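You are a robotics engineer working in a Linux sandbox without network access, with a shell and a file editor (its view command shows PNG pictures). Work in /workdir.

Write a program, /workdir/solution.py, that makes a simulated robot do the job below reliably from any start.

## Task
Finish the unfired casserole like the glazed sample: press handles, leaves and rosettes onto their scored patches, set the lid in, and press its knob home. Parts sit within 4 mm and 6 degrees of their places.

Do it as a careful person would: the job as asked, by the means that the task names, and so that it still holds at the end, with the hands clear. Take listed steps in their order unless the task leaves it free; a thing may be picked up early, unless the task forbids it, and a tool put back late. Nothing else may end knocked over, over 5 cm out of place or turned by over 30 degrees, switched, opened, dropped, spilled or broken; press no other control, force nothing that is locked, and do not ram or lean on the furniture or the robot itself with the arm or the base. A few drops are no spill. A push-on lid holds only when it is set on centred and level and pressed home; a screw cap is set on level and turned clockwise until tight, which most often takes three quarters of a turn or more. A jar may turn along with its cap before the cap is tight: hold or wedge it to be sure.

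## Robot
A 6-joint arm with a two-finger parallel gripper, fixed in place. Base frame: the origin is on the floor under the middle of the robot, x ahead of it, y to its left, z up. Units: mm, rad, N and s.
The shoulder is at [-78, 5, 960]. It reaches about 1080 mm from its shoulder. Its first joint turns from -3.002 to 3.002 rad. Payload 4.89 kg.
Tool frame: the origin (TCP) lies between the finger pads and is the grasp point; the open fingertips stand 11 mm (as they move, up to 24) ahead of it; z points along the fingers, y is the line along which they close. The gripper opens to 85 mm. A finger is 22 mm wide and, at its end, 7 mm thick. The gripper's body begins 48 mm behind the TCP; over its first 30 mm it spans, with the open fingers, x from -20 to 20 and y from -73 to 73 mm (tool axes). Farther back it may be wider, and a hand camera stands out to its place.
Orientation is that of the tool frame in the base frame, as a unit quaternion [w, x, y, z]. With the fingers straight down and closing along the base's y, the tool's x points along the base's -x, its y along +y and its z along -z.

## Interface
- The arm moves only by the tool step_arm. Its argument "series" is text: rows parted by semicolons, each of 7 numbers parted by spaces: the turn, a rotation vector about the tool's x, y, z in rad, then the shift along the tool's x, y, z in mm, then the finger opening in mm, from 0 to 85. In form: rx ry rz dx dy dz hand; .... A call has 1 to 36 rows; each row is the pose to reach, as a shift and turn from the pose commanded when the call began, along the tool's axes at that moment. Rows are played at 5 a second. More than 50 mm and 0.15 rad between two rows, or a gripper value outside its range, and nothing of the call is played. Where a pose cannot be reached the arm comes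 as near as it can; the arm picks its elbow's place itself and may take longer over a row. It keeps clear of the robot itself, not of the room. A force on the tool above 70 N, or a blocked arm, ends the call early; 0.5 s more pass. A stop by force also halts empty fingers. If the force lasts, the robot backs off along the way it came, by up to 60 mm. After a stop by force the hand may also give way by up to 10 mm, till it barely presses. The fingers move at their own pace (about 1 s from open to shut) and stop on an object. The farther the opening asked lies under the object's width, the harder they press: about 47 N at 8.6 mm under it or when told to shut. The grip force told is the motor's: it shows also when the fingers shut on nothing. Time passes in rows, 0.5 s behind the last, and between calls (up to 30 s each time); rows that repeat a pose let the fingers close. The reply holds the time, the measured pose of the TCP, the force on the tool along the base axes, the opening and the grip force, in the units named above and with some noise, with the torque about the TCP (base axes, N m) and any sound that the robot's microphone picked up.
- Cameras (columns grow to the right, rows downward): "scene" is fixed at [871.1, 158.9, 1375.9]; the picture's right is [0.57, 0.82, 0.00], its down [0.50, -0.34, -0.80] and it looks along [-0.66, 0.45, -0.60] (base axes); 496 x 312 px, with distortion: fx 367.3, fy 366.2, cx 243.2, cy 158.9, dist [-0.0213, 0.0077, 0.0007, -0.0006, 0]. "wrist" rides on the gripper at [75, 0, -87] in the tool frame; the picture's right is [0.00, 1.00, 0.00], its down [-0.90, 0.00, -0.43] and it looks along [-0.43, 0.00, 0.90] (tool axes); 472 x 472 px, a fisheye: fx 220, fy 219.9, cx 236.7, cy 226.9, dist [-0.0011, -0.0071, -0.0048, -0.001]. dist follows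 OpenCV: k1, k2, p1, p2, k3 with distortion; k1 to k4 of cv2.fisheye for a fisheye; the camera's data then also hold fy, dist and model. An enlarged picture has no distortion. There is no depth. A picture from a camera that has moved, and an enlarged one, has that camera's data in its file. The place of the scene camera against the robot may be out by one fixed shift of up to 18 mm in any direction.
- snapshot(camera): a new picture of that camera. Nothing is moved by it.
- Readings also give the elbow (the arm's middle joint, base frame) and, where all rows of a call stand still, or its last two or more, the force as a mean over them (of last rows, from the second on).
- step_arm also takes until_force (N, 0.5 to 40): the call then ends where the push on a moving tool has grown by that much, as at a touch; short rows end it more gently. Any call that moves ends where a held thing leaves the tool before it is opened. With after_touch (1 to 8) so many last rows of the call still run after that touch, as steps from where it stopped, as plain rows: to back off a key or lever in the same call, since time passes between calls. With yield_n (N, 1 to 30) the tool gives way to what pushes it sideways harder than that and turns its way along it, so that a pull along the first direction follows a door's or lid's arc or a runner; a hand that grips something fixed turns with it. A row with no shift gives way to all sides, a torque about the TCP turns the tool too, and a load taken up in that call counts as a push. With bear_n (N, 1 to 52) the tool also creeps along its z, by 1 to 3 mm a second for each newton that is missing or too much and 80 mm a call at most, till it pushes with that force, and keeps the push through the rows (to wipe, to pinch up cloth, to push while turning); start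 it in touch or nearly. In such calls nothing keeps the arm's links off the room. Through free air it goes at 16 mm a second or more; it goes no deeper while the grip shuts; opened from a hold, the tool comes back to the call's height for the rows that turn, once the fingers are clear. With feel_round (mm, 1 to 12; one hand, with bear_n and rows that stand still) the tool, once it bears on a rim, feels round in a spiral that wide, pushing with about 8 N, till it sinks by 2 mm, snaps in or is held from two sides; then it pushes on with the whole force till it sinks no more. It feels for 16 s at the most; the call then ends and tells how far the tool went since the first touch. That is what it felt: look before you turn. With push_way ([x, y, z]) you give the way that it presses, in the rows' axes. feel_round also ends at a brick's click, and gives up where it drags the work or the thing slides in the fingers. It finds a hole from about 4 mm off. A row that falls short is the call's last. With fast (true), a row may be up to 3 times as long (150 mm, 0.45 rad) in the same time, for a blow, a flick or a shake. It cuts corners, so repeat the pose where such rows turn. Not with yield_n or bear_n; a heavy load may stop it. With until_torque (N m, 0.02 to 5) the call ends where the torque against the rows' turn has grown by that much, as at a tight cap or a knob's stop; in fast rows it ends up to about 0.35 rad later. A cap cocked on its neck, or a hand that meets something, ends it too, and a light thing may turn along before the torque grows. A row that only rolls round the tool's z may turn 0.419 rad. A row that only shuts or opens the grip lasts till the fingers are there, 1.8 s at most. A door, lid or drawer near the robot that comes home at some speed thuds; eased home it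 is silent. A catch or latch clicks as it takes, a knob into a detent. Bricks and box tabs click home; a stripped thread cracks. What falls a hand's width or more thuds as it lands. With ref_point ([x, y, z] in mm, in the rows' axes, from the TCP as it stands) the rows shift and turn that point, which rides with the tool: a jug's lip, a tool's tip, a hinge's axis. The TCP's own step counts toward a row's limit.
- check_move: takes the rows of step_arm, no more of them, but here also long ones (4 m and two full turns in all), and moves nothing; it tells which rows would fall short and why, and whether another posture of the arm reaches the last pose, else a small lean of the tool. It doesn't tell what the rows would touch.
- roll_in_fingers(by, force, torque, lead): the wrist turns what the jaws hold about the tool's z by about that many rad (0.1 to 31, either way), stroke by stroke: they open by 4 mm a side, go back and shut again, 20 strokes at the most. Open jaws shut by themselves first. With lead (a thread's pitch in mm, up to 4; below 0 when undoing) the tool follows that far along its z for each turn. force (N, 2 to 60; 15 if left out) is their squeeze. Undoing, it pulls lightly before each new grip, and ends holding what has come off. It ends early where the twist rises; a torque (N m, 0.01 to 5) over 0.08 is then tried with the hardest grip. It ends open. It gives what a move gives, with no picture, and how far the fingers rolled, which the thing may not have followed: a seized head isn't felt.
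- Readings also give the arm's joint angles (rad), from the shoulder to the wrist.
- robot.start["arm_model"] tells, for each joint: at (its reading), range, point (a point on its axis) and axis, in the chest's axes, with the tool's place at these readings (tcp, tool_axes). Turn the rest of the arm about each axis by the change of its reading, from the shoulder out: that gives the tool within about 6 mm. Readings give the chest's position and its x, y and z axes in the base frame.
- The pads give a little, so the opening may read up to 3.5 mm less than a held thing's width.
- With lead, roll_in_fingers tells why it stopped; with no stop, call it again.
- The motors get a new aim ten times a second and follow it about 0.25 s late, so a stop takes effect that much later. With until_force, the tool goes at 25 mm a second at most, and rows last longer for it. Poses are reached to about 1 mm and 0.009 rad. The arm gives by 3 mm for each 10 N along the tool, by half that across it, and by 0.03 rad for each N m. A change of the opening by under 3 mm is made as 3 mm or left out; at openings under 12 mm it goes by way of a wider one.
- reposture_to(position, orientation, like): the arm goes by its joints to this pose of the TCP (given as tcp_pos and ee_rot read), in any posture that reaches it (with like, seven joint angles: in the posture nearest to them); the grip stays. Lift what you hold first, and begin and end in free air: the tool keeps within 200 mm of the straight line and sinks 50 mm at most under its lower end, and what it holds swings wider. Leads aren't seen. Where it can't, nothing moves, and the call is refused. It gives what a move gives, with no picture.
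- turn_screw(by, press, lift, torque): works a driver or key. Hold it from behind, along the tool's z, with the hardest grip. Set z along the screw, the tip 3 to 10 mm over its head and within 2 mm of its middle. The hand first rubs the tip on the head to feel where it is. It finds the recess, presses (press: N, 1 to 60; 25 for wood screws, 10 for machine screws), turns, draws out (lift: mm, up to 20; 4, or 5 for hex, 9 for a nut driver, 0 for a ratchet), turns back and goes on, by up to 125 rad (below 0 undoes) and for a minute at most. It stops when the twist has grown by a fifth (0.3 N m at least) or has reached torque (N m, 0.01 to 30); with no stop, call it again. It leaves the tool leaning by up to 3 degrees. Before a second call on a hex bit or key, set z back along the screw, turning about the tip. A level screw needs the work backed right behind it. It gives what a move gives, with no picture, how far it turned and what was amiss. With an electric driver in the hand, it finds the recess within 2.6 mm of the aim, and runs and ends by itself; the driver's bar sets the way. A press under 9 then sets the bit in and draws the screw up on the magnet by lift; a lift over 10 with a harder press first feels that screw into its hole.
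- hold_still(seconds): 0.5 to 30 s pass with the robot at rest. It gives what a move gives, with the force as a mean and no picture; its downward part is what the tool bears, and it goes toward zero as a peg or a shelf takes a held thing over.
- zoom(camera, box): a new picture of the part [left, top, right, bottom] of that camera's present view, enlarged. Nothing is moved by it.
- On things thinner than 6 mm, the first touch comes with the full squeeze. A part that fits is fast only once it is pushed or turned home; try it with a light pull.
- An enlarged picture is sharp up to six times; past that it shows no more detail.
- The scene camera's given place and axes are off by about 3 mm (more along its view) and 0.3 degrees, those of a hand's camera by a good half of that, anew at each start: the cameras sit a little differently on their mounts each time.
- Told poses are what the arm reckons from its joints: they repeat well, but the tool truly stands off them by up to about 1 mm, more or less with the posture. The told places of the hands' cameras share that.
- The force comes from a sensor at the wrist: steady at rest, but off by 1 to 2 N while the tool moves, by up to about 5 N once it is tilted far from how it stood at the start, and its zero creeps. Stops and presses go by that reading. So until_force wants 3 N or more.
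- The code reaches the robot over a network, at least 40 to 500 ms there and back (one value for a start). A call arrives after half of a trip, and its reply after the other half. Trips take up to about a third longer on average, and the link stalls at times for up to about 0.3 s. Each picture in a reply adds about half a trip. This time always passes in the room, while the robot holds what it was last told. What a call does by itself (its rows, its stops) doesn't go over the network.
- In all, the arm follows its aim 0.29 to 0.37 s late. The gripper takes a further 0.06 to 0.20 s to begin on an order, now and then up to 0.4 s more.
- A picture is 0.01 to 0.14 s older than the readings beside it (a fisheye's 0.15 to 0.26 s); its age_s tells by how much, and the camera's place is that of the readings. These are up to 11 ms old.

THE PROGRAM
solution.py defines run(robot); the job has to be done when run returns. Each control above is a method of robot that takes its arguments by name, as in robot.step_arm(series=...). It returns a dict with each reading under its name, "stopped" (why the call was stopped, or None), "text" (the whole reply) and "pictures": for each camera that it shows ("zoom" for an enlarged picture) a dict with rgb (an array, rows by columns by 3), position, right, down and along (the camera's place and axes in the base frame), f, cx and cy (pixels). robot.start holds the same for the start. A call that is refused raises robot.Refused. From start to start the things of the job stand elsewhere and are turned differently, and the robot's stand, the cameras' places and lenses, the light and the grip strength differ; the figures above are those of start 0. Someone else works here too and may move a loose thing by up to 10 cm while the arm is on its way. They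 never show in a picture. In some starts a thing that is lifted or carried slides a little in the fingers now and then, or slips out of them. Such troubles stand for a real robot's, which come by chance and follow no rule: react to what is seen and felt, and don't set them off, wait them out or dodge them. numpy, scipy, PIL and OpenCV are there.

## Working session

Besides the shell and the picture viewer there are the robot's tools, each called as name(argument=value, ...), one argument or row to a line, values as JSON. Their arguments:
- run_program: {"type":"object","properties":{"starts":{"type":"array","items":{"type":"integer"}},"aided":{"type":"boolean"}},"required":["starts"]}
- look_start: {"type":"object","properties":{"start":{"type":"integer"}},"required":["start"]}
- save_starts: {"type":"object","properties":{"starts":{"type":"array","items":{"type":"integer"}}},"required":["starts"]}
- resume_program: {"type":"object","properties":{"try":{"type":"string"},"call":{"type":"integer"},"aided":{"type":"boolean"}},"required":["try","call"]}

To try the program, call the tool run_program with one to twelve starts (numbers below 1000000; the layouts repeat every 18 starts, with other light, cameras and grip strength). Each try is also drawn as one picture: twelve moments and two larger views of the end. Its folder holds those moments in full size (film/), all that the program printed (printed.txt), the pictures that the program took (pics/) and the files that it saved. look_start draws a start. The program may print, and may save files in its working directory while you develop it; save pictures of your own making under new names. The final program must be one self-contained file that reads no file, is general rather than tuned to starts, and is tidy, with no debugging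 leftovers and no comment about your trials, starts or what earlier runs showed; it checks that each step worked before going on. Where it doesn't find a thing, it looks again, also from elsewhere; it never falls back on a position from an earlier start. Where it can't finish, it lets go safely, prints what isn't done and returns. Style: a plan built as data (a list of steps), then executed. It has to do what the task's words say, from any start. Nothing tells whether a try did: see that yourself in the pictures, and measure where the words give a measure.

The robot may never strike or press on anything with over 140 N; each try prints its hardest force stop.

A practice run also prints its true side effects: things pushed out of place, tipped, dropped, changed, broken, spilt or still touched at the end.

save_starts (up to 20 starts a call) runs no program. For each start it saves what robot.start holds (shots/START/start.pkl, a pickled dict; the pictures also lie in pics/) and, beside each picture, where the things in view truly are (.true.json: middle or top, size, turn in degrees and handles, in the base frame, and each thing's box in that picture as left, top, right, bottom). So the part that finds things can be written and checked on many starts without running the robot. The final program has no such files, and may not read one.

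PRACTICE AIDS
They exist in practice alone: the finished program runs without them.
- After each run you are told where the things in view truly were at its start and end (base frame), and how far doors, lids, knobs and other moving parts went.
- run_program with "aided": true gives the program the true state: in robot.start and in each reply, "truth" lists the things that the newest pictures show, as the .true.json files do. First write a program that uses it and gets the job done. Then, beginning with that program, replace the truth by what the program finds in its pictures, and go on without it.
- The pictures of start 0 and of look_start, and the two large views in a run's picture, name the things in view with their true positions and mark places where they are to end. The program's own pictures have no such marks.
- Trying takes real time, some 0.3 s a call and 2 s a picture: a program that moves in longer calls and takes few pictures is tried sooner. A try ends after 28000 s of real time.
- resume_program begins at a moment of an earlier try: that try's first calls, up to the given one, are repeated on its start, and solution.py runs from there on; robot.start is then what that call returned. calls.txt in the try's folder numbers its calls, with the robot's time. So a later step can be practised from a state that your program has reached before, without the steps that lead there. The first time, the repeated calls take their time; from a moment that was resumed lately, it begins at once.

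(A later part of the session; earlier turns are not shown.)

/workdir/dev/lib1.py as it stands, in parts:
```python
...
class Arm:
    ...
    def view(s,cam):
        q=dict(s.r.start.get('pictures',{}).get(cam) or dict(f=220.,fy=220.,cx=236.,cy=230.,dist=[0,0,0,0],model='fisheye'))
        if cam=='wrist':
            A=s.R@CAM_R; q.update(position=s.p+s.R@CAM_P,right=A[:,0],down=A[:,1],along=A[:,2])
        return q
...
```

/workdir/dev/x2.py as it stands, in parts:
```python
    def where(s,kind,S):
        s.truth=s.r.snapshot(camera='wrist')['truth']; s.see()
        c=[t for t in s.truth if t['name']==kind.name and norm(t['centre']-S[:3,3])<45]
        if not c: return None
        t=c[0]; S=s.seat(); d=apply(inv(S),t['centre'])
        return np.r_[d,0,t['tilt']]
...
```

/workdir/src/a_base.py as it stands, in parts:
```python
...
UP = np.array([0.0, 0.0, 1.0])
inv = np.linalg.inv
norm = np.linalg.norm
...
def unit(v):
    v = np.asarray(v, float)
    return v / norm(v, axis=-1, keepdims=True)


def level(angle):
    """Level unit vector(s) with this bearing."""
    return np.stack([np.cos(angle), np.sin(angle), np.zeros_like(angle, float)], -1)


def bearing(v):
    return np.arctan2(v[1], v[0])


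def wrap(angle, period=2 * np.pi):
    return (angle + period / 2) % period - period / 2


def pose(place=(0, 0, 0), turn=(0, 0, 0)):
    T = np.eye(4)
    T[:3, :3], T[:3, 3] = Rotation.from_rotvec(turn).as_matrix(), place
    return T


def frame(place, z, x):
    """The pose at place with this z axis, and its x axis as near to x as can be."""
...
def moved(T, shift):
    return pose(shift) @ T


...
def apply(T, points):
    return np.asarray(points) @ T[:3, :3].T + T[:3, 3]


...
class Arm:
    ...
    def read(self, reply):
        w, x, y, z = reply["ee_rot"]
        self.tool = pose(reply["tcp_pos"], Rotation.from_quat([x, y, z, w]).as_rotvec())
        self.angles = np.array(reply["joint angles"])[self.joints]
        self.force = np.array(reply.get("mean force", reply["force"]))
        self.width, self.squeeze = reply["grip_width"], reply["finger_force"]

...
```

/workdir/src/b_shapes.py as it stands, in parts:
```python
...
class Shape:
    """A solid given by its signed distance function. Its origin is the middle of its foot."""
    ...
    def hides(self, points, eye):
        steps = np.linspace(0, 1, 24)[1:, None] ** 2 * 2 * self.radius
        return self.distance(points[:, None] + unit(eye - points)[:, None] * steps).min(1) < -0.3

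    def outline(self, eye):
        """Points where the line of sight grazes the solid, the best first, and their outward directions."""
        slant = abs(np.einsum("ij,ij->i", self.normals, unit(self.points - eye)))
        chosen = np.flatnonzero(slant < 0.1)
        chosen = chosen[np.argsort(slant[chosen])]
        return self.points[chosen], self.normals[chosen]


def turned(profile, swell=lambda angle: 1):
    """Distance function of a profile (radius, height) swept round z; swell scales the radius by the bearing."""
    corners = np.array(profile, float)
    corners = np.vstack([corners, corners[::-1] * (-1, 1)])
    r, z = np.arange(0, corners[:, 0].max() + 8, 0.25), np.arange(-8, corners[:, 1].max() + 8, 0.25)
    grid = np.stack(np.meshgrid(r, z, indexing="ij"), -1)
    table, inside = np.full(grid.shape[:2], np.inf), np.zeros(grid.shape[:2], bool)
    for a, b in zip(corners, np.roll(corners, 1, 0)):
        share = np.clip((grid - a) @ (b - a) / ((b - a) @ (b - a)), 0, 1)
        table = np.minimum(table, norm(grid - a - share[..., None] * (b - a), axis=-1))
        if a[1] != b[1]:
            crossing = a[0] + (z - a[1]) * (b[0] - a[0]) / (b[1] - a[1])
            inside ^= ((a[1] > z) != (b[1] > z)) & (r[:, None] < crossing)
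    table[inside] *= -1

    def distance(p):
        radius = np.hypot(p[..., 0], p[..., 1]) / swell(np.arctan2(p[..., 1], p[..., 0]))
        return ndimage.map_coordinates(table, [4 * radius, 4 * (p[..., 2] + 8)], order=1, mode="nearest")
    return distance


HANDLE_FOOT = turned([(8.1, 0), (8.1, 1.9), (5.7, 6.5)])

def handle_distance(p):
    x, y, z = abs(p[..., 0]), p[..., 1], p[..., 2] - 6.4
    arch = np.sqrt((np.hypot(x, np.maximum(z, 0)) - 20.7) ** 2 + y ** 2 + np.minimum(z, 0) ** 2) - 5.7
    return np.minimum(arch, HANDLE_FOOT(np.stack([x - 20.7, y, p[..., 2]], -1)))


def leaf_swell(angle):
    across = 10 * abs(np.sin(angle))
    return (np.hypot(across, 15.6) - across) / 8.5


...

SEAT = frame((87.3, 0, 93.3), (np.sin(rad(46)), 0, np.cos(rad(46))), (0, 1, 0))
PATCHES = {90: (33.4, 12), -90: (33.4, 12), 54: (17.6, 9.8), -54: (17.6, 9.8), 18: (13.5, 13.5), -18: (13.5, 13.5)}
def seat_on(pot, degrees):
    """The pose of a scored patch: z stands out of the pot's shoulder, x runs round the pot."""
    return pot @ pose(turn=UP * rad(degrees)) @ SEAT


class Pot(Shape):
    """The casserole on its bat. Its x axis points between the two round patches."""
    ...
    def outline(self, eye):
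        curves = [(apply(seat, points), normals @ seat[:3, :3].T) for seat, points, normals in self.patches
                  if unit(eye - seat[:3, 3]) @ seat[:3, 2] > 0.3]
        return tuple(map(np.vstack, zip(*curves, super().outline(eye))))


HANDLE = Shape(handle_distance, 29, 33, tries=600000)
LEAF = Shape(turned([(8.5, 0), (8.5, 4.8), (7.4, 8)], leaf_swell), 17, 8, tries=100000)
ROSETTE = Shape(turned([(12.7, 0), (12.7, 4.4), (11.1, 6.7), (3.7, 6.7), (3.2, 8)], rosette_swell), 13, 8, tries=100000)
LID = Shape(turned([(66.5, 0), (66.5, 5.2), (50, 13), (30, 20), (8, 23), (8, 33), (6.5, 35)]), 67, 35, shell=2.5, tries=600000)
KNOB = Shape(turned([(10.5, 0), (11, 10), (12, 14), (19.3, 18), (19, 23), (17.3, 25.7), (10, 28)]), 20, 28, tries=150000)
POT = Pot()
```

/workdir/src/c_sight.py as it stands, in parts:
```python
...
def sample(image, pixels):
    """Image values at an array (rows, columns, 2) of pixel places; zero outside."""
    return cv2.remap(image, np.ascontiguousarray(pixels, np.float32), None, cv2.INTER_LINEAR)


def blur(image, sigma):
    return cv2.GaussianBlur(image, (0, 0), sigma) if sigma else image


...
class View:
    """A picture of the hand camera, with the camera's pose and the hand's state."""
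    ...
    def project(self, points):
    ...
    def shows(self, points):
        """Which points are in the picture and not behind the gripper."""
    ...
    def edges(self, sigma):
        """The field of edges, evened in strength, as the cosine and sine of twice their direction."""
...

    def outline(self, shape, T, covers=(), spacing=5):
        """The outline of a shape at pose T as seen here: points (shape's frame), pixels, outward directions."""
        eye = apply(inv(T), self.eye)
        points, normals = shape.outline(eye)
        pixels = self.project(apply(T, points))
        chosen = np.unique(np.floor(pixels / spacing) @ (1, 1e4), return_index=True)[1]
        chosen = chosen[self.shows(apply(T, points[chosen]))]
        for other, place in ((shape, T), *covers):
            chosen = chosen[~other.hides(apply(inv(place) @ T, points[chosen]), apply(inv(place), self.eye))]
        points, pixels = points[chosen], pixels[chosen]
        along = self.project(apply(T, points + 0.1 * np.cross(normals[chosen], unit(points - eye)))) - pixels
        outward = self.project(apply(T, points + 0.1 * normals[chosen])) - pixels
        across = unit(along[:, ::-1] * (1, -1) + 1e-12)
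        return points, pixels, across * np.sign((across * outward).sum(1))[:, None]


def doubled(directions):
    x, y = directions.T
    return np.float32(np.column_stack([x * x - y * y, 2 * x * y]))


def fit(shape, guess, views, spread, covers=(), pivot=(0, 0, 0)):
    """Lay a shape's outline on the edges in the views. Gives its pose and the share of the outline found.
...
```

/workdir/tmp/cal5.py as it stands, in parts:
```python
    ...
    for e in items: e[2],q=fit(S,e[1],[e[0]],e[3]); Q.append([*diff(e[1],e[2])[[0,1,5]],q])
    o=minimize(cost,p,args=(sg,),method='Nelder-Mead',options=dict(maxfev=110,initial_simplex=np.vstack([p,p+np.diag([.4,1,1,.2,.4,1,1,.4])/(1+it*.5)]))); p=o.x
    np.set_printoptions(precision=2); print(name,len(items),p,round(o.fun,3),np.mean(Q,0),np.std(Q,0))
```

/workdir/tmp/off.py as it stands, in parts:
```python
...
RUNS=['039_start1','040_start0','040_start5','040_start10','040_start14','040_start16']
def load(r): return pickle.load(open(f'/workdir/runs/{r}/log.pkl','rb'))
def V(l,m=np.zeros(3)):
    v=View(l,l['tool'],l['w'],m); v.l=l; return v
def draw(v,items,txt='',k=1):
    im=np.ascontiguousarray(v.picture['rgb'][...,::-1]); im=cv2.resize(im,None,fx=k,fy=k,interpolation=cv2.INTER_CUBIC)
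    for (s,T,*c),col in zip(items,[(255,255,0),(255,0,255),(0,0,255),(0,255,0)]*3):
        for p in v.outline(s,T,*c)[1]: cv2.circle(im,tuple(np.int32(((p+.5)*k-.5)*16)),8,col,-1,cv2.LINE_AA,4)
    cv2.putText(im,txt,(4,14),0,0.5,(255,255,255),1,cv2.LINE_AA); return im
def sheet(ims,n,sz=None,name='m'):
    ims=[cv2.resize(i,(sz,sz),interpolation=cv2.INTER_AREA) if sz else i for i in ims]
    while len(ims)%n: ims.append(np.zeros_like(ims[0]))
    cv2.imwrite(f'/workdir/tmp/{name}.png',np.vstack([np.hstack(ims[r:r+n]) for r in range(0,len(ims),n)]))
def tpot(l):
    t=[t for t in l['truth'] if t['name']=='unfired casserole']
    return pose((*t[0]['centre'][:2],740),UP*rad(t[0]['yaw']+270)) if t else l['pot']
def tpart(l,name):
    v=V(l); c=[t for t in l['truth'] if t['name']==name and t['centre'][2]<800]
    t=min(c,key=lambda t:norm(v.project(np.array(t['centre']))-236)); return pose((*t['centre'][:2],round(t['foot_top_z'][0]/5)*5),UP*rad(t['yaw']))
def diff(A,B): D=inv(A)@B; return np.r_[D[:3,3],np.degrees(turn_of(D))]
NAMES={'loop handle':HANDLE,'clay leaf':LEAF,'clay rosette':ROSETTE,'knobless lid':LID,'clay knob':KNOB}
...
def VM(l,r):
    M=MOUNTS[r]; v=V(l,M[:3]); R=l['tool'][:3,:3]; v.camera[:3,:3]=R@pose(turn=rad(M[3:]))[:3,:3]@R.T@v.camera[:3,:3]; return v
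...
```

```bash
cd /workdir; python3 - <<'E'
s=open('src/b_shapes.py').read()
s=s.replace("[(8.1, 0), (8.1, 1.9), (5.7, 6.5)]","[(8.1, 0), (8, 1.5), (5.8, 9.5)]").replace("p[..., 2] - 6.4","p[..., 2] - 3.5").replace("20.7","21.2").replace("** 2) - 5.7","** 2) - 5.8").replace("handle_distance, 29, 33","handle_distance, 30, 31")
s=s.replace("return np.minimum(arch, HANDLE_FOOT(","return np.minimum(np.maximum(arch, -p[..., 2]), HANDLE_FOOT(")
open('src/b_shapes.py','w').write(s)
E
cat > tmp/p2.py <<'E'
exec(open('tmp/off.py').read())
K={'loop handle':(27,11),'clay leaf':(2.2,24.3),'clay rosette':(2.8,24.2)}
ims=[]; name=sys.argv[1]; S=NAMES[name]; mode=sys.argv[2]; E={}
for r in RUNS:
    L=load(r); n=0
    for i,l in enumerate(L):
        t=l['tag'].split(' ',1)
        if len(t)<2 or t[1]!=name or t[0] not in('hover','pressed','eased','check'): continue
        if mode[0]=='c': l['rgb']=cv2.morphologyEx(l['rgb'],cv2.MORPH_CLOSE,cv2.getStructuringElement(cv2.MORPH_ELLIPSE,(int(mode[1:]),)*2))
        if mode[0]=='m': l['rgb']=cv2.medianBlur(l['rgb'],int(mode[1:]))
        v=VM(l,r); P0=tpot(l); deg=min(PATCHES,key=lambda d:norm(seat_on(P0,d)[:3,3]-l['tool'][:3,3]-20*l['tool'][:3,2]) if t[0]!='check' else norm(v.project(seat_on(P0,d)[:3,3])-236))
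        seat=seat_on(P0,deg); nrm=seat[:3,2]; hold,ahead=K[name]; lean=abs(l['tool'][:3,2]@seat[:3,0])
        T0=seat.copy()
        if t[0]!='check': T0[:3,3]=apply(l['tool'],(0,0,ahead))-nrm*(hold+(11*lean if ahead>20 else 0))
        P,qp=fit(POT,P0,[v],(2,2,0,0,0,1),[(S,T0)])
        sp={'hover':(2,.5,3,4 if ahead<20 else 1,3,2),'pressed':(2,.5,0,4 if ahead<20 else 0,0,2),'eased':(2,2.5,0,2 if ahead<20 else 0,0,3),'check':(2,2,0,0,0,3)}[t[0]]
        if t[0] in('pressed','eased'): T0=moved(T0,-nrm*(nrm@(T0[:3,3]-seat[:3,3])))
        T,q=fit(S,T0,[v],sp,pivot=(0,0,hold))
        tr=[x for x in l['truth'] if x['name']==name]; c=apply(T,(0,0,15 if ahead<20 else 4)); tr=min(tr,key=lambda x:norm(x['centre']-c))
        e=np.r_[seat[:3,:3].T@(c-tr['centre']),np.degrees(np.arccos(T[2,2]))-tr['tilt'],wrap(np.degrees(bearing(T[:3,0]))-tr['yaw'],45 if hold==2.8 else 180),diff(T0,T)[4],q,diff(P0,P)[[0,1,5]]]
        e[[0,5]]*=np.sign(l['tool'][:3,0]@seat[:3,0])
        if norm(e[:3])>20: continue
        E.setdefault(t[0],[]).append(e)
        ims.append((-norm(e[:2]),draw(v,[(S,T),(POT,P,[(S,T)])],f"{r[-2:]} {i} {t[0]} {q:.2f} {e[:3]}")))
for k,e in E.items(): print(name,mode,k,len(e),np.mean(e,0),np.std(e,0),'max',abs(np.array(e)[:,:5]).max(0))
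ims.sort(key=lambda a:a[0]); sheet([a[1] for a in ims[:8]],4,name='m' if len(sys.argv)<4 else sys.argv[3])
E
(python3 tmp/p2.py 'loop handle' n;  python3 tmp/p2.py 'loop handle' m9 a) > tmp/o1.txt & python3 tmp/p2.py 'loop handle' c7 b; wait; cat tmp/o1.txt
```

```text
loop handle c7 hover 12 [-0.2 -0.3 -0.3  0.2  0.7 -0.2  0.9  0.  -0.1  0.2] [0.4 0.4 0.6 0.3 0.7 1.4 0.1 0.7 0.5 0.7] max [0.7 1.1 1.1 0.6 2.4]
loop handle c7 pressed 24 [ 0.1 -0.1 -0.1 -0.4  0.1  0.   0.8  0.4 -0.1  0.2] [0.6 0.6 0.5 0.7 0.4 0.  0.1 0.7 0.6 0.5] max [1.8 1.6 1.3 2.9 1.1]
loop handle c7 eased 24 [ 0.1 -0.1  0.2  0.2  0.1  0.   0.8  0.1 -0.1  0. ] [0.4 0.5 0.3 0.3 0.2 0.  0.  0.5 0.7 0.4] max [0.9 1.4 0.9 0.8 0.3]
loop handle c7 check 11 [-0.1 -0.2  0.2 -0.   0.   0.   0.7 -0.3  0.2  0.1] [0.5 0.6 0.4 0.  0.1 0.  0.1 0.5 0.8 0.5] max [1.3 1.7 0.9 0.  0.4]
loop handle n hover 12 [-0.2 -0.2 -0.3  0.2  0.  -0.2  0.9  0.1 -0.1  0. ] [0.4 0.4 0.6 0.3 0.5 0.6 0.  0.6 0.5 0.7] max [0.6 1.1 1.3 0.6 1. ]
loop handle n pressed 24 [-0.  -0.1 -0.1 -0.2  0.   0.   0.9  0.4 -0.1 -0.1] [0.4 0.6 0.5 0.5 0.3 0.  0.1 0.7 0.6 0.4] max [1.  1.5 1.3 1.2 0.7]
loop handle n eased 24 [ 0.1 -0.1  0.2  0.2  0.   0.   0.9  0.2 -0.1 -0.1] [0.5 0.5 0.3 0.3 0.2 0.  0.  0.6 0.7 0.5] max [1.  1.4 0.9 0.8 0.4]
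loop handle n check 11 [ 0.  -0.   0.2 -0.   0.1  0.   0.8 -0.3  0.1  0.1] [0.5 0.8 0.4 0.  0.2 0.  0.1 0.4 0.8 0.4] max [1.3 1.6 0.9 0.  0.8]
loop handle m9 hover 12 [-0.1 -0.2 -0.1  0.2  0.6 -0.9  0.9  0.1 -0.1  0.1] [0.4 0.4 0.7 0.4 1.1 1.6 0.1 0.7 0.5 0.7] max [0.6 1.1 1.  0.7 2.4]
loop handle m9 pressed 24 [ 0.1 -0.1 -0.1 -0.4  0.1  0.   0.9  0.4 -0.1  0. ] [0.5 0.7 0.5 0.8 0.5 0.  0.1 0.7 0.7 0.5] max [1.7 1.7 1.3 3.2 1.3]
loop handle m9 eased 24 [ 0.2 -0.1  0.2  0.1  0.1  0.   0.9  0.2 -0.1 -0.2] [0.5 0.5 0.3 0.5 0.2 0.  0.1 0.5 0.7 0.4] max [1.5 1.4 0.9 1.6 0.6]
loop handle m9 check 11 [-0.2 -0.2  0.2 -0.   0.   0.   0.8 -0.2  0.2  0.1] [0.3 0.6 0.4 0.  0.1 0.  0.1 0.4 0.8 0.5] max [0.7 1.7 0.9 0.  0.2]
```

```bash
cd /workdir; python3 tmp/p2.py 'clay leaf' n a > tmp/o1.txt & python3 tmp/p2.py 'clay rosette' n b; wait; cat tmp/o1.txt; python3 -c "
import cv2,numpy as np
cv2.imwrite('tmp/m.png',np.vstack([cv2.imread('tmp/a.png')[:472],cv2.imread('tmp/b.png')[:472]]))"
```

```text
clay rosette n hover 12 [ 0.5  0.1  1.   1.  -0.   3.   0.8  0.2 -0.4  0. ] [0.5 0.4 0.5 0.3 4.4 1.  0.  0.5 0.6 0.4] max [ 1.2  0.8  1.6  1.7 11.3]
clay rosette n pressed 15 [-0.4 -0.2 -0.1 -0.   0.2 -0.   0.7  0.5 -0.  -0.2] [0.5 0.4 0.3 0.  3.9 0.  0.1 0.5 0.4 0.4] max [ 1.6  0.7  0.7  0.  11.1]
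clay rosette n eased 15 [-0.7 -0.2 -0.2 -0.  -0.1 -0.   0.7  0.6  0.1 -0.2] [0.4 0.4 0.4 0.  3.7 0.  0.1 0.6 0.3 0.3] max [ 1.6  1.1  0.8  0.  10.2]
clay rosette n check 12 [ 0.3 -0.1 -0.3 -0.   0.  -0.   1.   0.4 -0.3  0.1] [0.4 0.5 0.3 0.  4.  0.  0.  0.6 0.4 0.3] max [ 1.2  0.9  0.8  0.  10.1]
clay leaf n hover 12 [-2.5 -0.1 -2.4  0.6 -0.2  3.1  1.   0.6 -0.2  0.2] [0.5 0.4 0.6 0.3 2.4 0.9 0.  0.7 0.4 0.4] max [3.4 1.1 3.2 0.9 3.3]
clay leaf n pressed 15 [-0.9 -0.1 -0.1 -0.  -0.  -0.   1.   0.4 -0.1 -0.2] [0.3 0.5 0.4 0.  0.2 0.  0.  0.5 0.4 0.3] max [1.6 1.1 0.8 0.  0.4]
clay leaf n eased 15 [-0.9 -0.1  0.1 -0.  -0.  -0.   1.   0.3 -0.1 -0.1] [0.4 0.5 0.4 0.  0.3 0.  0.  0.4 0.4 0.2] max [1.5 1.3 0.8 0.  0.5]
clay leaf n check 12 [ 0.2 -0.2  0.  -0.  -0.1 -0.   1.   0.2 -0.1 -0.2] [0.4 0.4 0.4 0.  0.2 0.  0.  0.3 0.5 0.3] max [1.  1.2 0.8 0.  0.3]
```

View /workdir/tmp/m.png

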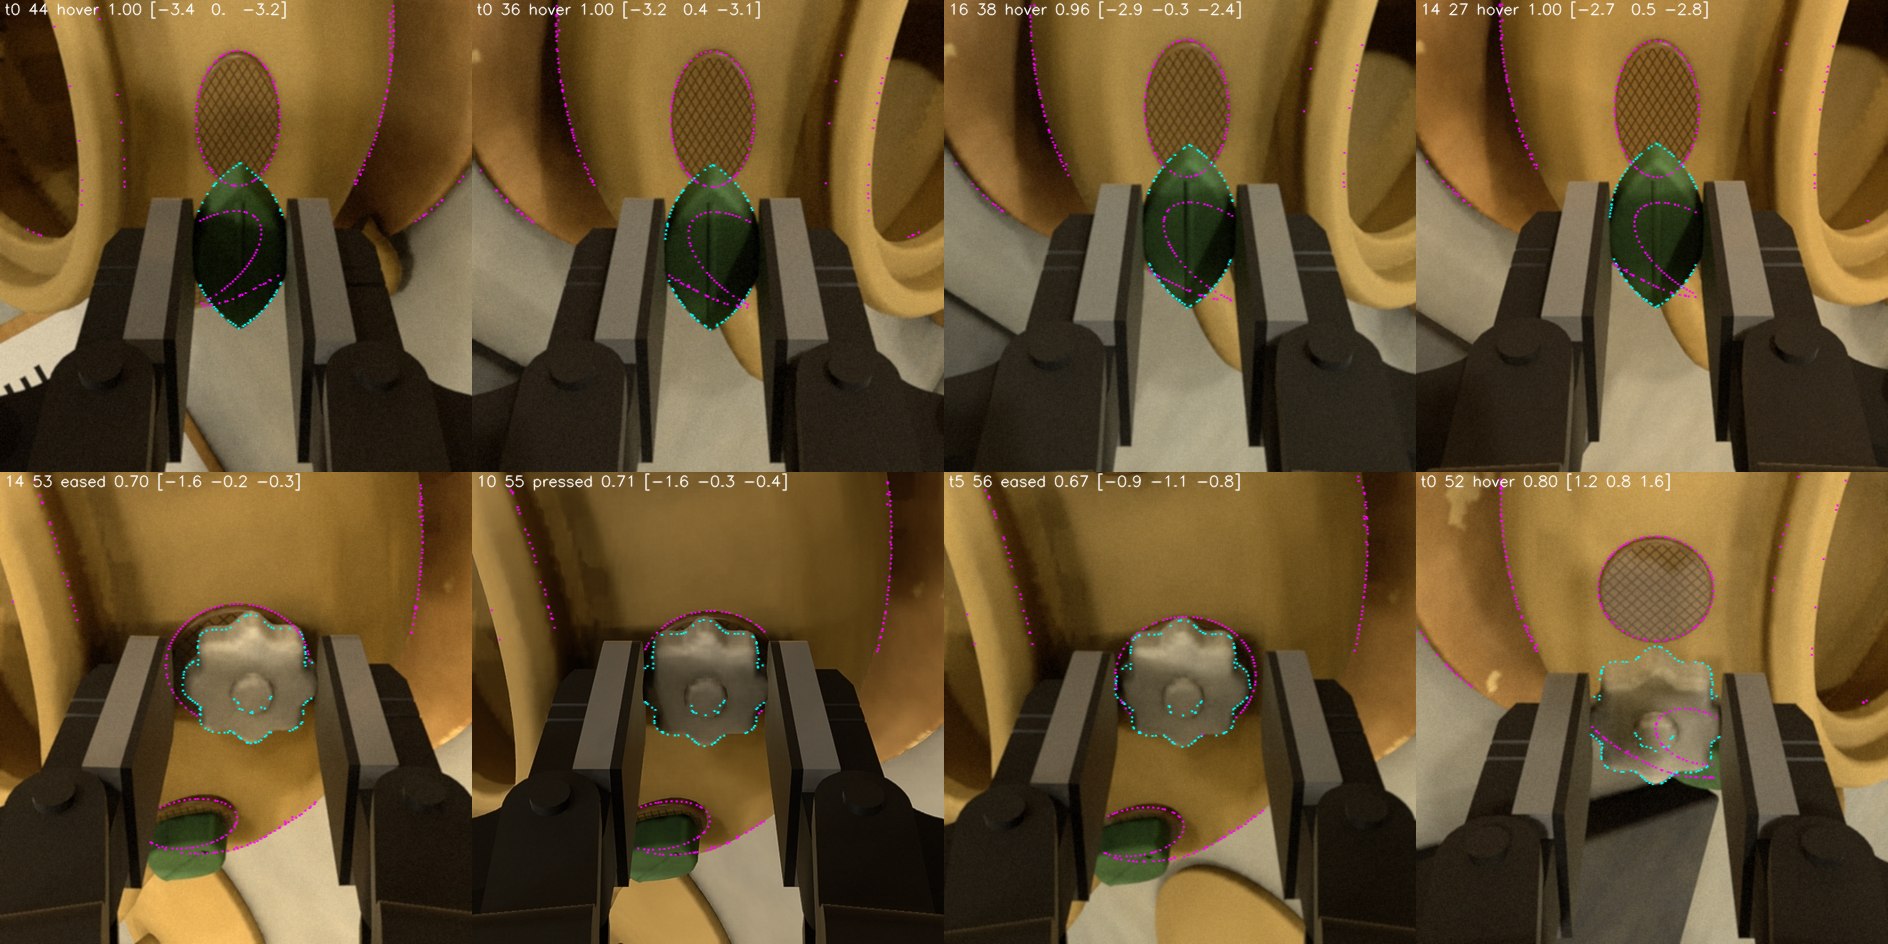

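```bash
cd /workdir; python3 - <<'E'
s=open('src/b_shapes.py').read()
s=s.replace("""        steps = np.linspace(0, 1, 24)[1:, None] ** 2 * 2 * self.radius
        return self.distance(points[:, None] + unit(eye - points)[:, None] * steps).min(1) < -0.3
""","""        \"\"\"Which points lie behind the solid, seen from eye.\"\"\"
        rays = unit(eye - points)
        middle = ((UP * self.height / 2 - points) * rays).sum(1, keepdims=True)
        first = np.maximum(middle - self.radius, 0)
        steps = first + np.linspace(0.1, 1, 24) ** 1.5 * np.maximum(middle + self.radius - first, 0)
        return self.distance(points[:, None] + rays[:, None] * steps[..., None]).min(1) < -0.3
""")
open('src/b_shapes.py','w').write(s)
E
cat > tmp/cal6.py <<'E'
exec(open('tmp/off.py').read())
from scipy.optimize import minimize
def leaf(p):
    def sw(a): c=(p[0]**2-p[1]**2)/2/p[1]*abs(np.sin(a)); return (np.sqrt(c*c+p[0]**2)-c)/p[1]
    return Shape(turned([(p[1]-p[4],0),(p[1],p[5]),(p[1],p[2]),(p[3],p[6])],sw),17,9,tries=60000)
def ros(p): return Shape(turned([(p[0]-p[6],0),(p[0],1),(p[0],p[2]),(p[3],p[4]),(p[5],p[4]),(p[5]-.5,p[7])],lambda a:1-p[1]+p[1]*np.cos(8*a)),13,9,tries=60000)
name,make,p,hold,ahead={'l':('clay leaf',leaf,[15.7,8.5,6.5,7.4,.3,1,8],2.2,24.3),'r':('clay rosette',ros,[12.6,.08,5.5,11.1,7,3.7,.3,8],2.8,24.2)}[sys.argv[1]]
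p=np.array(p,float); sc=np.where(p<.2,.02,.6); items=[]; S0=NAMES[name]
for r in RUNS:
    for l in load(r):
        t=l['tag'].split(' ',1)
        if t[-1]!=name: continue
        v=VM(l,r)
        if t[0] in('look','pre'):
            T=tpart(l,name)
            if norm(v.project(T[:3,3])-236)<130: items.append([v,T,T,(.4,1,0,0,0,1)])
        if t[0] in('pressed','eased'):
            seat=min((seat_on(tpot(l),d) for d in PATCHES),key=lambda S:norm(S[:3,3]-apply(l['tool'],(0,0,24))))
            tr=min((x for x in l['truth'] if x['name']==name),key=lambda x:norm(x['centre']-seat[:3,3])); d=apply(inv(seat),tr['centre']); T=seat@pose((d[0],d[1],0))
            items.append([v,T,T,(0,1,0,0,0,2)])
        if t[0]=='hover':
            R=l['tool']; T=R@pose((0,0,ahead+hold),(np.pi,0,0)); items.append([v,T,T,(0,.5,0,0,0,2)])
def cost(p,sg):
    S=make(p); t=0
    for v,T0,T,sp in items: P,px,out=v.outline(S,T); t+=(sample(v.edges(sg),px[None])[0]*doubled(out)).sum(-1).mean()
    return -t/len(items)
for it,sg in enumerate((2.5,1.2,0,0)):
    S=make(p); Q=[]
    for e in items: e[2],q=fit(S,e[1],[e[0]],e[3] if it<2 or e[3][0] else (.3,*e[3][1:])); Q.append([*diff(e[1],e[2])[[0,1,5]],q])
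    o=minimize(cost,p,args=(sg,),method='Nelder-Mead',options=dict(maxfev=100,initial_simplex=np.vstack([p,p+np.diag(sc)/(1+it*.5)]))); p=o.x
    np.set_printoptions(precision=2); print(name,len(items),p,round(o.fun,3),np.mean(Q,0),np.std(Q,0))
E
python3 tmp/cal6.py l > tmp/o1.txt & python3 tmp/cal6.py r; wait; cat tmp/o1.txt
```

```text
clay rosette 66 [12.48  0.07  5.8  10.92  7.59  4.3   0.05  8.  ] -0.464 [-0.05 -0.13 -0.47  0.81] [0.3  0.38 2.29 0.14]
clay rosette 66 [12.52  0.07  5.82 10.96  7.47  4.64  0.02  7.82] -0.704 [-0.04 -0.12 -0.49  0.9 ] [0.31 0.38 2.33 0.13]
clay rosette 66 [12.53  0.08  5.82 11.04  7.56  4.73  0.01  7.75] -1.127 [-0.09 -0.11 -0.55  0.95] [0.42 0.38 2.47 0.04]
clay rosette 66 [12.53  0.08  5.83 11.07  7.55  4.77  0.01  7.79] -1.132 [-0.09 -0.11 -0.55  0.95] [0.42 0.38 2.46 0.04]
clay leaf 66 [15.66  8.38  6.    7.52  0.69  1.35  8.31] -0.468 [ 0.08 -0.01 -0.52  0.86] [0.26 0.5  2.04 0.13]
clay leaf 66 [15.55  8.39  5.89  7.54  0.89  1.42  8.49] -0.696 [ 0.06  0.03 -0.65  0.91] [0.25 0.48 2.04 0.11]
clay leaf 66 [15.55  8.39  5.86  7.53  0.98  1.45  8.49] -0.964 [ 0.1   0.08 -0.4   0.97] [0.44 0.44 1.46 0.05]
clay leaf 66 [15.5   8.39  5.86  7.53  1.21  1.45  8.49] -0.966 [ 0.1   0.09 -0.34  0.97] [0.43 0.43 1.51 0.05]
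```

```bash
cd /workdir; python3 - <<'E'
s=open('src/b_shapes.py').read()
s=s.replace("[(8.5, 0), (8.5, 4.8), (7.4, 8)], leaf_swell), 17, 8","[(7.4, 0), (8.4, 1.4), (8.4, 5.9), (7.5, 8.3)], leaf_swell), 17, 8.3").replace("(np.hypot(across, 15.6) - across) / 8.5","(np.hypot(across, 15.55) - across) / 8.4").replace("across = 10 * abs","across = 10.2 * abs")
s=s.replace("[(12.7, 0), (12.7, 4.4), (11.1, 6.7), (3.7, 6.7), (3.2, 8)]","[(12.5, 0), (12.5, 5.8), (11.1, 7.6)]")
open('src/b_shapes.py','w').write(s)
E
python3 tmp/p2.py 'clay leaf' n a > tmp/o1.txt & python3 tmp/p2.py 'clay rosette' n b; wait; cat tmp/o1.txt
cat > tmp/p4.py <<'E'
exec(open('tmp/off.py').read())
import os,json
np.set_printoptions(precision=2)
for d in sorted(glob.glob('shots/*'),key=lambda s:int(s[6:])):
    st=pickle.load(open(d+'/start.pkl','rb')); p=st['pictures']['wrist']; v=View(p,np.eye(4),85,np.zeros(3))
    f=glob.glob(d+'/pics/*wrist.true.json')[0]; tr=json.load(open(f)); tr=tr if isinstance(tr,list) else tr.get('things',tr)
    pot=[t for t in tr if t['name']=='unfired casserole']
    if not pot: print(d,'no pot'); continue
    c=np.array([*pot[0]['centre'][:2],740]); at=lambda X:np.median(sample(v.colour,v.project(np.atleast_2d(X))[None])[0],0)
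    ref=at(c+level(np.linspace(-3,0,40))*135); out={}
    for t in tr:
        X=np.array([*t['centre'][:2],t['foot_top_z'][1]-3.])
        if t['name']=='knobless lid': X+=(30,0,-12)
        if t['name'] in NAMES or t['name']=='slate slab': out.setdefault(t['name'][-4:],at(X)-ref)
    print(d[6:],ref,*[f'{k}{x}' for k,x in out.items()])
E
python3 tmp/p4.py
```

```text
clay rosette n hover 12 [ 0.3  0.1  0.1  0.8  0.   0.7  0.9  0.2 -0.5  0.1] [0.3 0.4 0.4 0.5 4.1 0.7 0.  0.5 0.5 0.3] max [ 0.7  0.8  0.6  1.8 10.1]
clay rosette n pressed 15 [ 0.1 -0.1 -0.1 -0.   0.1 -0.   0.9  0.5 -0.1 -0.2] [0.4 0.3 0.3 0.  3.6 0.  0.  0.5 0.4 0.4] max [ 0.8  0.7  0.7  0.  10.3]
clay rosette n eased 15 [ 0.  -0.2 -0.2 -0.  -0.  -0.   0.9  0.6  0.  -0.2] [0.3 0.4 0.4 0.  3.6 0.  0.  0.5 0.3 0.3] max [ 0.7  1.1  0.8  0.  10.1]
clay rosette n check 12 [ 0.4 -0.1 -0.3 -0.   0.  -0.   1.   0.4 -0.3  0.1] [0.4 0.5 0.3 0.  4.  0.  0.  0.6 0.3 0.3] max [ 1.2  0.9  0.8  0.  10.2]
clay leaf n hover 12 [-1.3 -0.1 -1.7  0.7  0.2  2.6  1.   0.7 -0.2  0.2] [0.4 0.4 0.6 0.3 1.8 0.5 0.  0.7 0.4 0.4] max [2.  1.1 2.5 1.1 2.3]
clay leaf n pressed 15 [-0.2 -0.  -0.1 -0.   0.  -0.   0.9  0.4 -0.1 -0.2] [0.3 0.5 0.4 0.  0.2 0.  0.  0.5 0.4 0.3] max [0.9 1.1 0.8 0.  0.5]
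clay leaf n eased 15 [-0.1 -0.1  0.1 -0.   0.  -0.   1.   0.3 -0.1 -0.1] [0.4 0.5 0.4 0.  0.2 0.  0.  0.4 0.4 0.3] max [1.  1.3 0.8 0.  0.4]
clay leaf n check 12 [ 0.2 -0.2  0.  -0.  -0.1 -0.   1.   0.2 -0.1 -0.2] [0.4 0.4 0.4 0.  0.2 0.  0.  0.3 0.5 0.3] max [1.  1.2 0.8 0.  0.4]
shots/0 no pot
shots/1 no pot
2 [5.18 0.06 0.22] ndle[-0.4   0.04 -0.04] leaf[-0.27 -0.32  0.31] ette[ 0.36 -0.01 -0.02]  lid[-0.06  0.14  0.36] knob[-0.01  0.15  0.37] slab[-0.63 -0.02 -0.06]
3 [ 5.13 -0.12  0.09] ndle[0.1  0.14 0.37] leaf[-0.09 -0.32  0.29] ette[ 0.44  0.01 -0.03]  lid[0.13 0.14 0.37] knob[0.17 0.14 0.34] slab[-0.46 -0.01 -0.05]
shots/4 no pot
shots/5 no pot
6 [5.15 0.11 0.26] ndle[0.05 0.11 0.28] leaf[-0.28 -0.3   0.3 ] ette[ 0.35 -0.03 -0.01]  lid[-0.01  0.14  0.38] knob[0.07 0.13 0.38] slab[-0.62  0.01 -0.02]
shots/7 no pot
8 [5.24 0.1  0.23] ndle[-0.1   0.11  0.26] leaf[-0.23 -0.32  0.32] ette[ 0.28 -0.05  0.02]  lid[-0.    0.14  0.38] knob[0.03 0.14 0.38] slab[-0.6  -0.02 -0.03]
9 [5.31 0.09 0.23] ndle[-0.97  0.23  0.6 ] leaf[-0.24 -0.3   0.28] ette[ 0.24 -0.06  0.02]  lid[-0.02  0.14  0.39] knob[0.03 0.15 0.36] slab[-0.63 -0.01 -0.05]
shots/10 no pot
11 [5.26 0.08 0.2 ] ndle[-0.09  0.14  0.36] leaf[-0.22 -0.29  0.29] ette[ 0.31 -0.07 -0.09]  lid[-0.01  0.15  0.37] knob[-0.02  0.15  0.38] slab[-0.62 -0.   -0.06]
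shots/12 no pot
13 [4.96 0.09 0.24] ndle[-0.09  0.13  0.31] leaf[-0.28 -0.3   0.35] ette[ 0.4   0.01 -0.01]  lid[0.03 0.15 0.37] knob[0.13 0.13 0.35] slab[-0.62 -0.01 -0.03]
14 [5.24 0.1  0.24] ndle[-0.19  0.1   0.22] leaf[-0.2  -0.31  0.27] ette[ 0.34 -0.1  -0.06]  lid[-0.06  0.14  0.36] knob[-0.01  0.14  0.36] slab[-0.62 -0.01 -0.07]
15 [4.89 0.08 0.21] ndle[0.09 0.14 0.35] leaf[-0.12 -0.31  0.31] ette[ 0.44 -0.    0.  ]  lid[0.12 0.14 0.38] knob[0.15 0.14 0.35] slab[-0.59 -0.01 -0.02]
16 [5.14 0.05 0.18] ndle[-0.08  0.14  0.36] leaf[-0.26 -0.31  0.3 ] ette[ 0.28 -0.01 -0.01]  lid[-2.57 -0.05 -0.13] knob[0.05 0.14 0.37] slab[-0.59 -0.01 -0.03]
17 [5.17 0.09 0.23] ndle[0.04 0.14 0.34] leaf[-0.14 -0.32  0.29] ette[ 0.41 -0.09 -0.04]  lid[0.02 0.14 0.35] knob[0.09 0.15 0.39] slab[-0.53  0.   -0.07]
```

```bash
cd /workdir; python3 - <<'E'
s=open('src/b_shapes.py').read()
a=s.index("    def outline(self, eye):\n        \"\"\"Points where"); b=s.index("def turned(")
s=s[:a]+'''    def grazed(self, eye):
        """Points where the line of sight grazes the solid, the truest first, and their outward directions."""
        slant = abs(np.einsum("ij,ij->i", self.normals, unit(self.points - eye)))
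        chosen = np.flatnonzero(slant < 0.1)
        chosen = chosen[np.argsort(slant[chosen])]
        return self.points[chosen], self.normals[chosen]

    def outline(self, eye, spacing):
        """The grazed points that can be seen from eye, thinned out to this spacing."""
        points, normals = self.grazed(eye)
        cells = np.floor(unit(points - eye) * norm(eye) / spacing) @ (1, 1e4, 1e8)
        chosen = np.unique(cells, return_index=True)[1]
        chosen = chosen[~self.hides(points[chosen], eye)]
        return points[chosen], normals[chosen]


'''+s[b:]
s=s.replace("    def outline(self, eye):\n        curves","    def grazed(self, eye):\n        curves").replace("super().outline(eye)","super().grazed(eye)")
s=s.replace("SEAT = frame(",'''def slab_distance(p):
    beyond = abs(p - UP * 12.5) - (83, 118, 10.5)
    return norm(np.maximum(beyond, 0), axis=-1) + np.minimum(beyond.max(-1), 0) - 2


SEAT = frame(''')
s=s.replace("POT = Pot()","SLAB = Shape(slab_distance, 150, 25, shell=3)\nPOT = Pot()")
open('src/b_shapes.py','w').write(s)
s=open('src/c_sight.py').read()
a=s.index("    def outline(self, shape"); b=s.index("def doubled(")
s=s[:a]+'''    def paint(self, name, bench):
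        """How well each pixel has the colour of this name, from 0 to 1, given the colour of the bench."""
        light, red, yellow = np.moveaxis(self.colour - np.float32(bench), -1, 0)
        grey = ramp(yellow, 0.25, 0.12) * ramp(abs(red), 0.22, 0.12)
        return {"clay": ramp(yellow, 0.08, 0.28) * ramp(red, -0.06, 0.03) * ramp(red, 0.42, 0.3),
                "green": ramp(red, -0.06, -0.22),
                "white": grey * (ramp(light, -0.5, 0) + 2 * ramp(light, 0.05, 0.25)) / 3,
                "slate": grey * ramp(light, -0.2, -0.45) * ramp(light, -1.8, -1.3)}[name]

    def grain(self, place):
        """The size of a pixel at a place, in mm."""
        return norm(place - self.eye) / self.picture["f"]

    def outline(self, shape, T, covers=()):
        """The outline of a shape at pose T as seen here: points (shape's frame), pixels, outward directions."""
        eye = apply(inv(T), self.eye)
        points, normals = shape.outline(eye, 5 * self.grain(T[:3, 3]))
        seen = self.shows(apply(T, points))
        for other, place in covers:
            seen &= ~other.hides(apply(inv(place) @ T, points), apply(inv(place), self.eye))
        points, normals = points[seen], normals[seen]
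        pixels = self.project(apply(T, points))
        along = self.project(apply(T, points + 0.1 * np.cross(normals, unit(points - eye)))) - pixels
        outward = self.project(apply(T, points + 0.1 * normals)) - pixels
        across = unit(along[:, ::-1] * (1, -1) + 1e-12)
        return points, pixels, across * np.sign((across * outward).sum(1))[:, None]


def ramp(values, low, high):
    return np.clip((values - low) / (high - low), 0, 1)


def search(view, shape, paint, stances, places):
    """Poses (each stance at each place) where the paint fills the shape's outline and ends there, best first."""
    middle = apply(stances[0], UP * shape.height / 2)
    pixels = view.project(places + middle)
    reach = int(shape.radius / view.grain(places.mean(0)) / 2) | 1
    places = places[view.shows(places + middle) & (sample(cv2.blur(paint, (reach, reach)), pixels[:, None])[:, 0] > 0.15)]
    if not len(places):
        return []
    centre, scores = np.median(places, 0), []
    margin = max(1.5, shape.radius / 20, 1.3 * view.grain(centre))
    for stance in stances:
        points, normals = shape.outline(apply(inv(stance), view.eye - centre), shape.radius / 6)
        inner, outer = (sample(paint, view.project(places[:, None] + apply(stance, points + normals * side)))
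                        for side in (-margin, margin))
        scores.append((inner - outer).mean(1))
    best, scores, found = np.argmax(scores, 0), np.max(scores, 0), []
    while scores.max() > 0.1 and len(found) < 6:
        i = scores.argmax()
        found.append((scores[i], moved(stances[best[i]], places[i])))
        scores[norm(places - places[i], axis=1) < max(14, shape.radius / 2)] = 0
    return found


'''+s[b:]
open('src/c_sight.py','w').write(s)
E
cat > tmp/p5.py <<'E'
exec(open('tmp/off.py').read())
def grid(c,R,step):
    s=np.arange(-R,R+.1,step); g=np.stack(np.meshgrid(s,s,[0]),-1).reshape(-1,3); return c+g[norm(g,axis=1)<=R]
def yaws(n,period): return [pose(turn=UP*a) for a in np.arange(n)*period/n]
ims=[]
for r in RUNS+['037_start6','038_start0']:
    try: l=load(r)[0]
    except Exception: continue
    v=V(l); c=v.eye.copy(); c[2]=740; t0=time.time()
    g=grid(c,300,10); g=g[v.shows(g)]; col=sample(v.colour,v.project(g)[:,None])[:,0]; bench=np.median(col,0)
    for _ in range(3): bench=np.median(col[norm((col-bench)*(1,4,3),axis=1)<.3],0)
    print(r,bench*100); items=[]
    for n,S,p,st,R,step,z in (('unfired casserole',POT,'clay',yaws(1,1),450,6,0),('slate slab',SLAB,'slate',yaws(36,np.pi),450,8,0),('knobless lid',LID,'clay',yaws(1,1),520,5,0),('clay knob',KNOB,'clay',yaws(1,1),560,3,0),('loop handle',HANDLE,'clay',yaws(12,np.pi),450,3,25),('clay leaf',LEAF,'green',yaws(6,np.pi),450,3,25),('clay rosette',ROSETTE,'white',yaws(1,1),450,3,25)):
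        t0=time.time(); f=search(v,S,v.paint(p,bench),st,grid(c+UP*z,R,step)); tr=[t['centre'][:2] for t in l['truth'] if t['name']==n]
        print('  ',n[-5:],len(tr),f'{time.time()-t0:.1f}s',*[f"{s:.2f}/{min([norm(T[:2,3]-x) for x in tr]+[999]):.0f}" for s,T in f[:5]]); items+=[(S,T) for s,T in f[:len(tr)]]
    ims.append(draw(v,items))
sheet(ims[:6],3,620)
E
python3 tmp/p5.py
```

```text
039_start1 [508.2  10.4  25.6]
   erole 1 0.1s 0.19/5 0.11/288
    slab 0 0.3s 0.84/999 0.32/999 0.32/999 0.30/999 0.28/999Traceback (most recent call last):
  File "/workdir/tmp/p5.py", line 14, in <module>
    t0=time.time(); f=search(v,S,v.paint(p,bench),st,grid(c+UP*z,R,step)); tr=[t['centre'][:2] for t in l['truth'] if t['name']==n]
                      ~~~~~~^^^^^^^^^^^^^^^^^^^^^^^^^^^^^^^^^^^^^^^^^^^^^
  File "<string>", line 417, in search
  File "<string>", line 322, in sample
cv2.error: OpenCV(4.12.0) /io/opencv/modules/imgproc/src/imgwarp.cpp:1713: error: (-215:Assertion failed) dst.cols < SHRT_MAX && dst.rows < SHRT_MAX && src.cols < SHRT_MAX && src.rows < SHRT_MAX in function 'remap'
```

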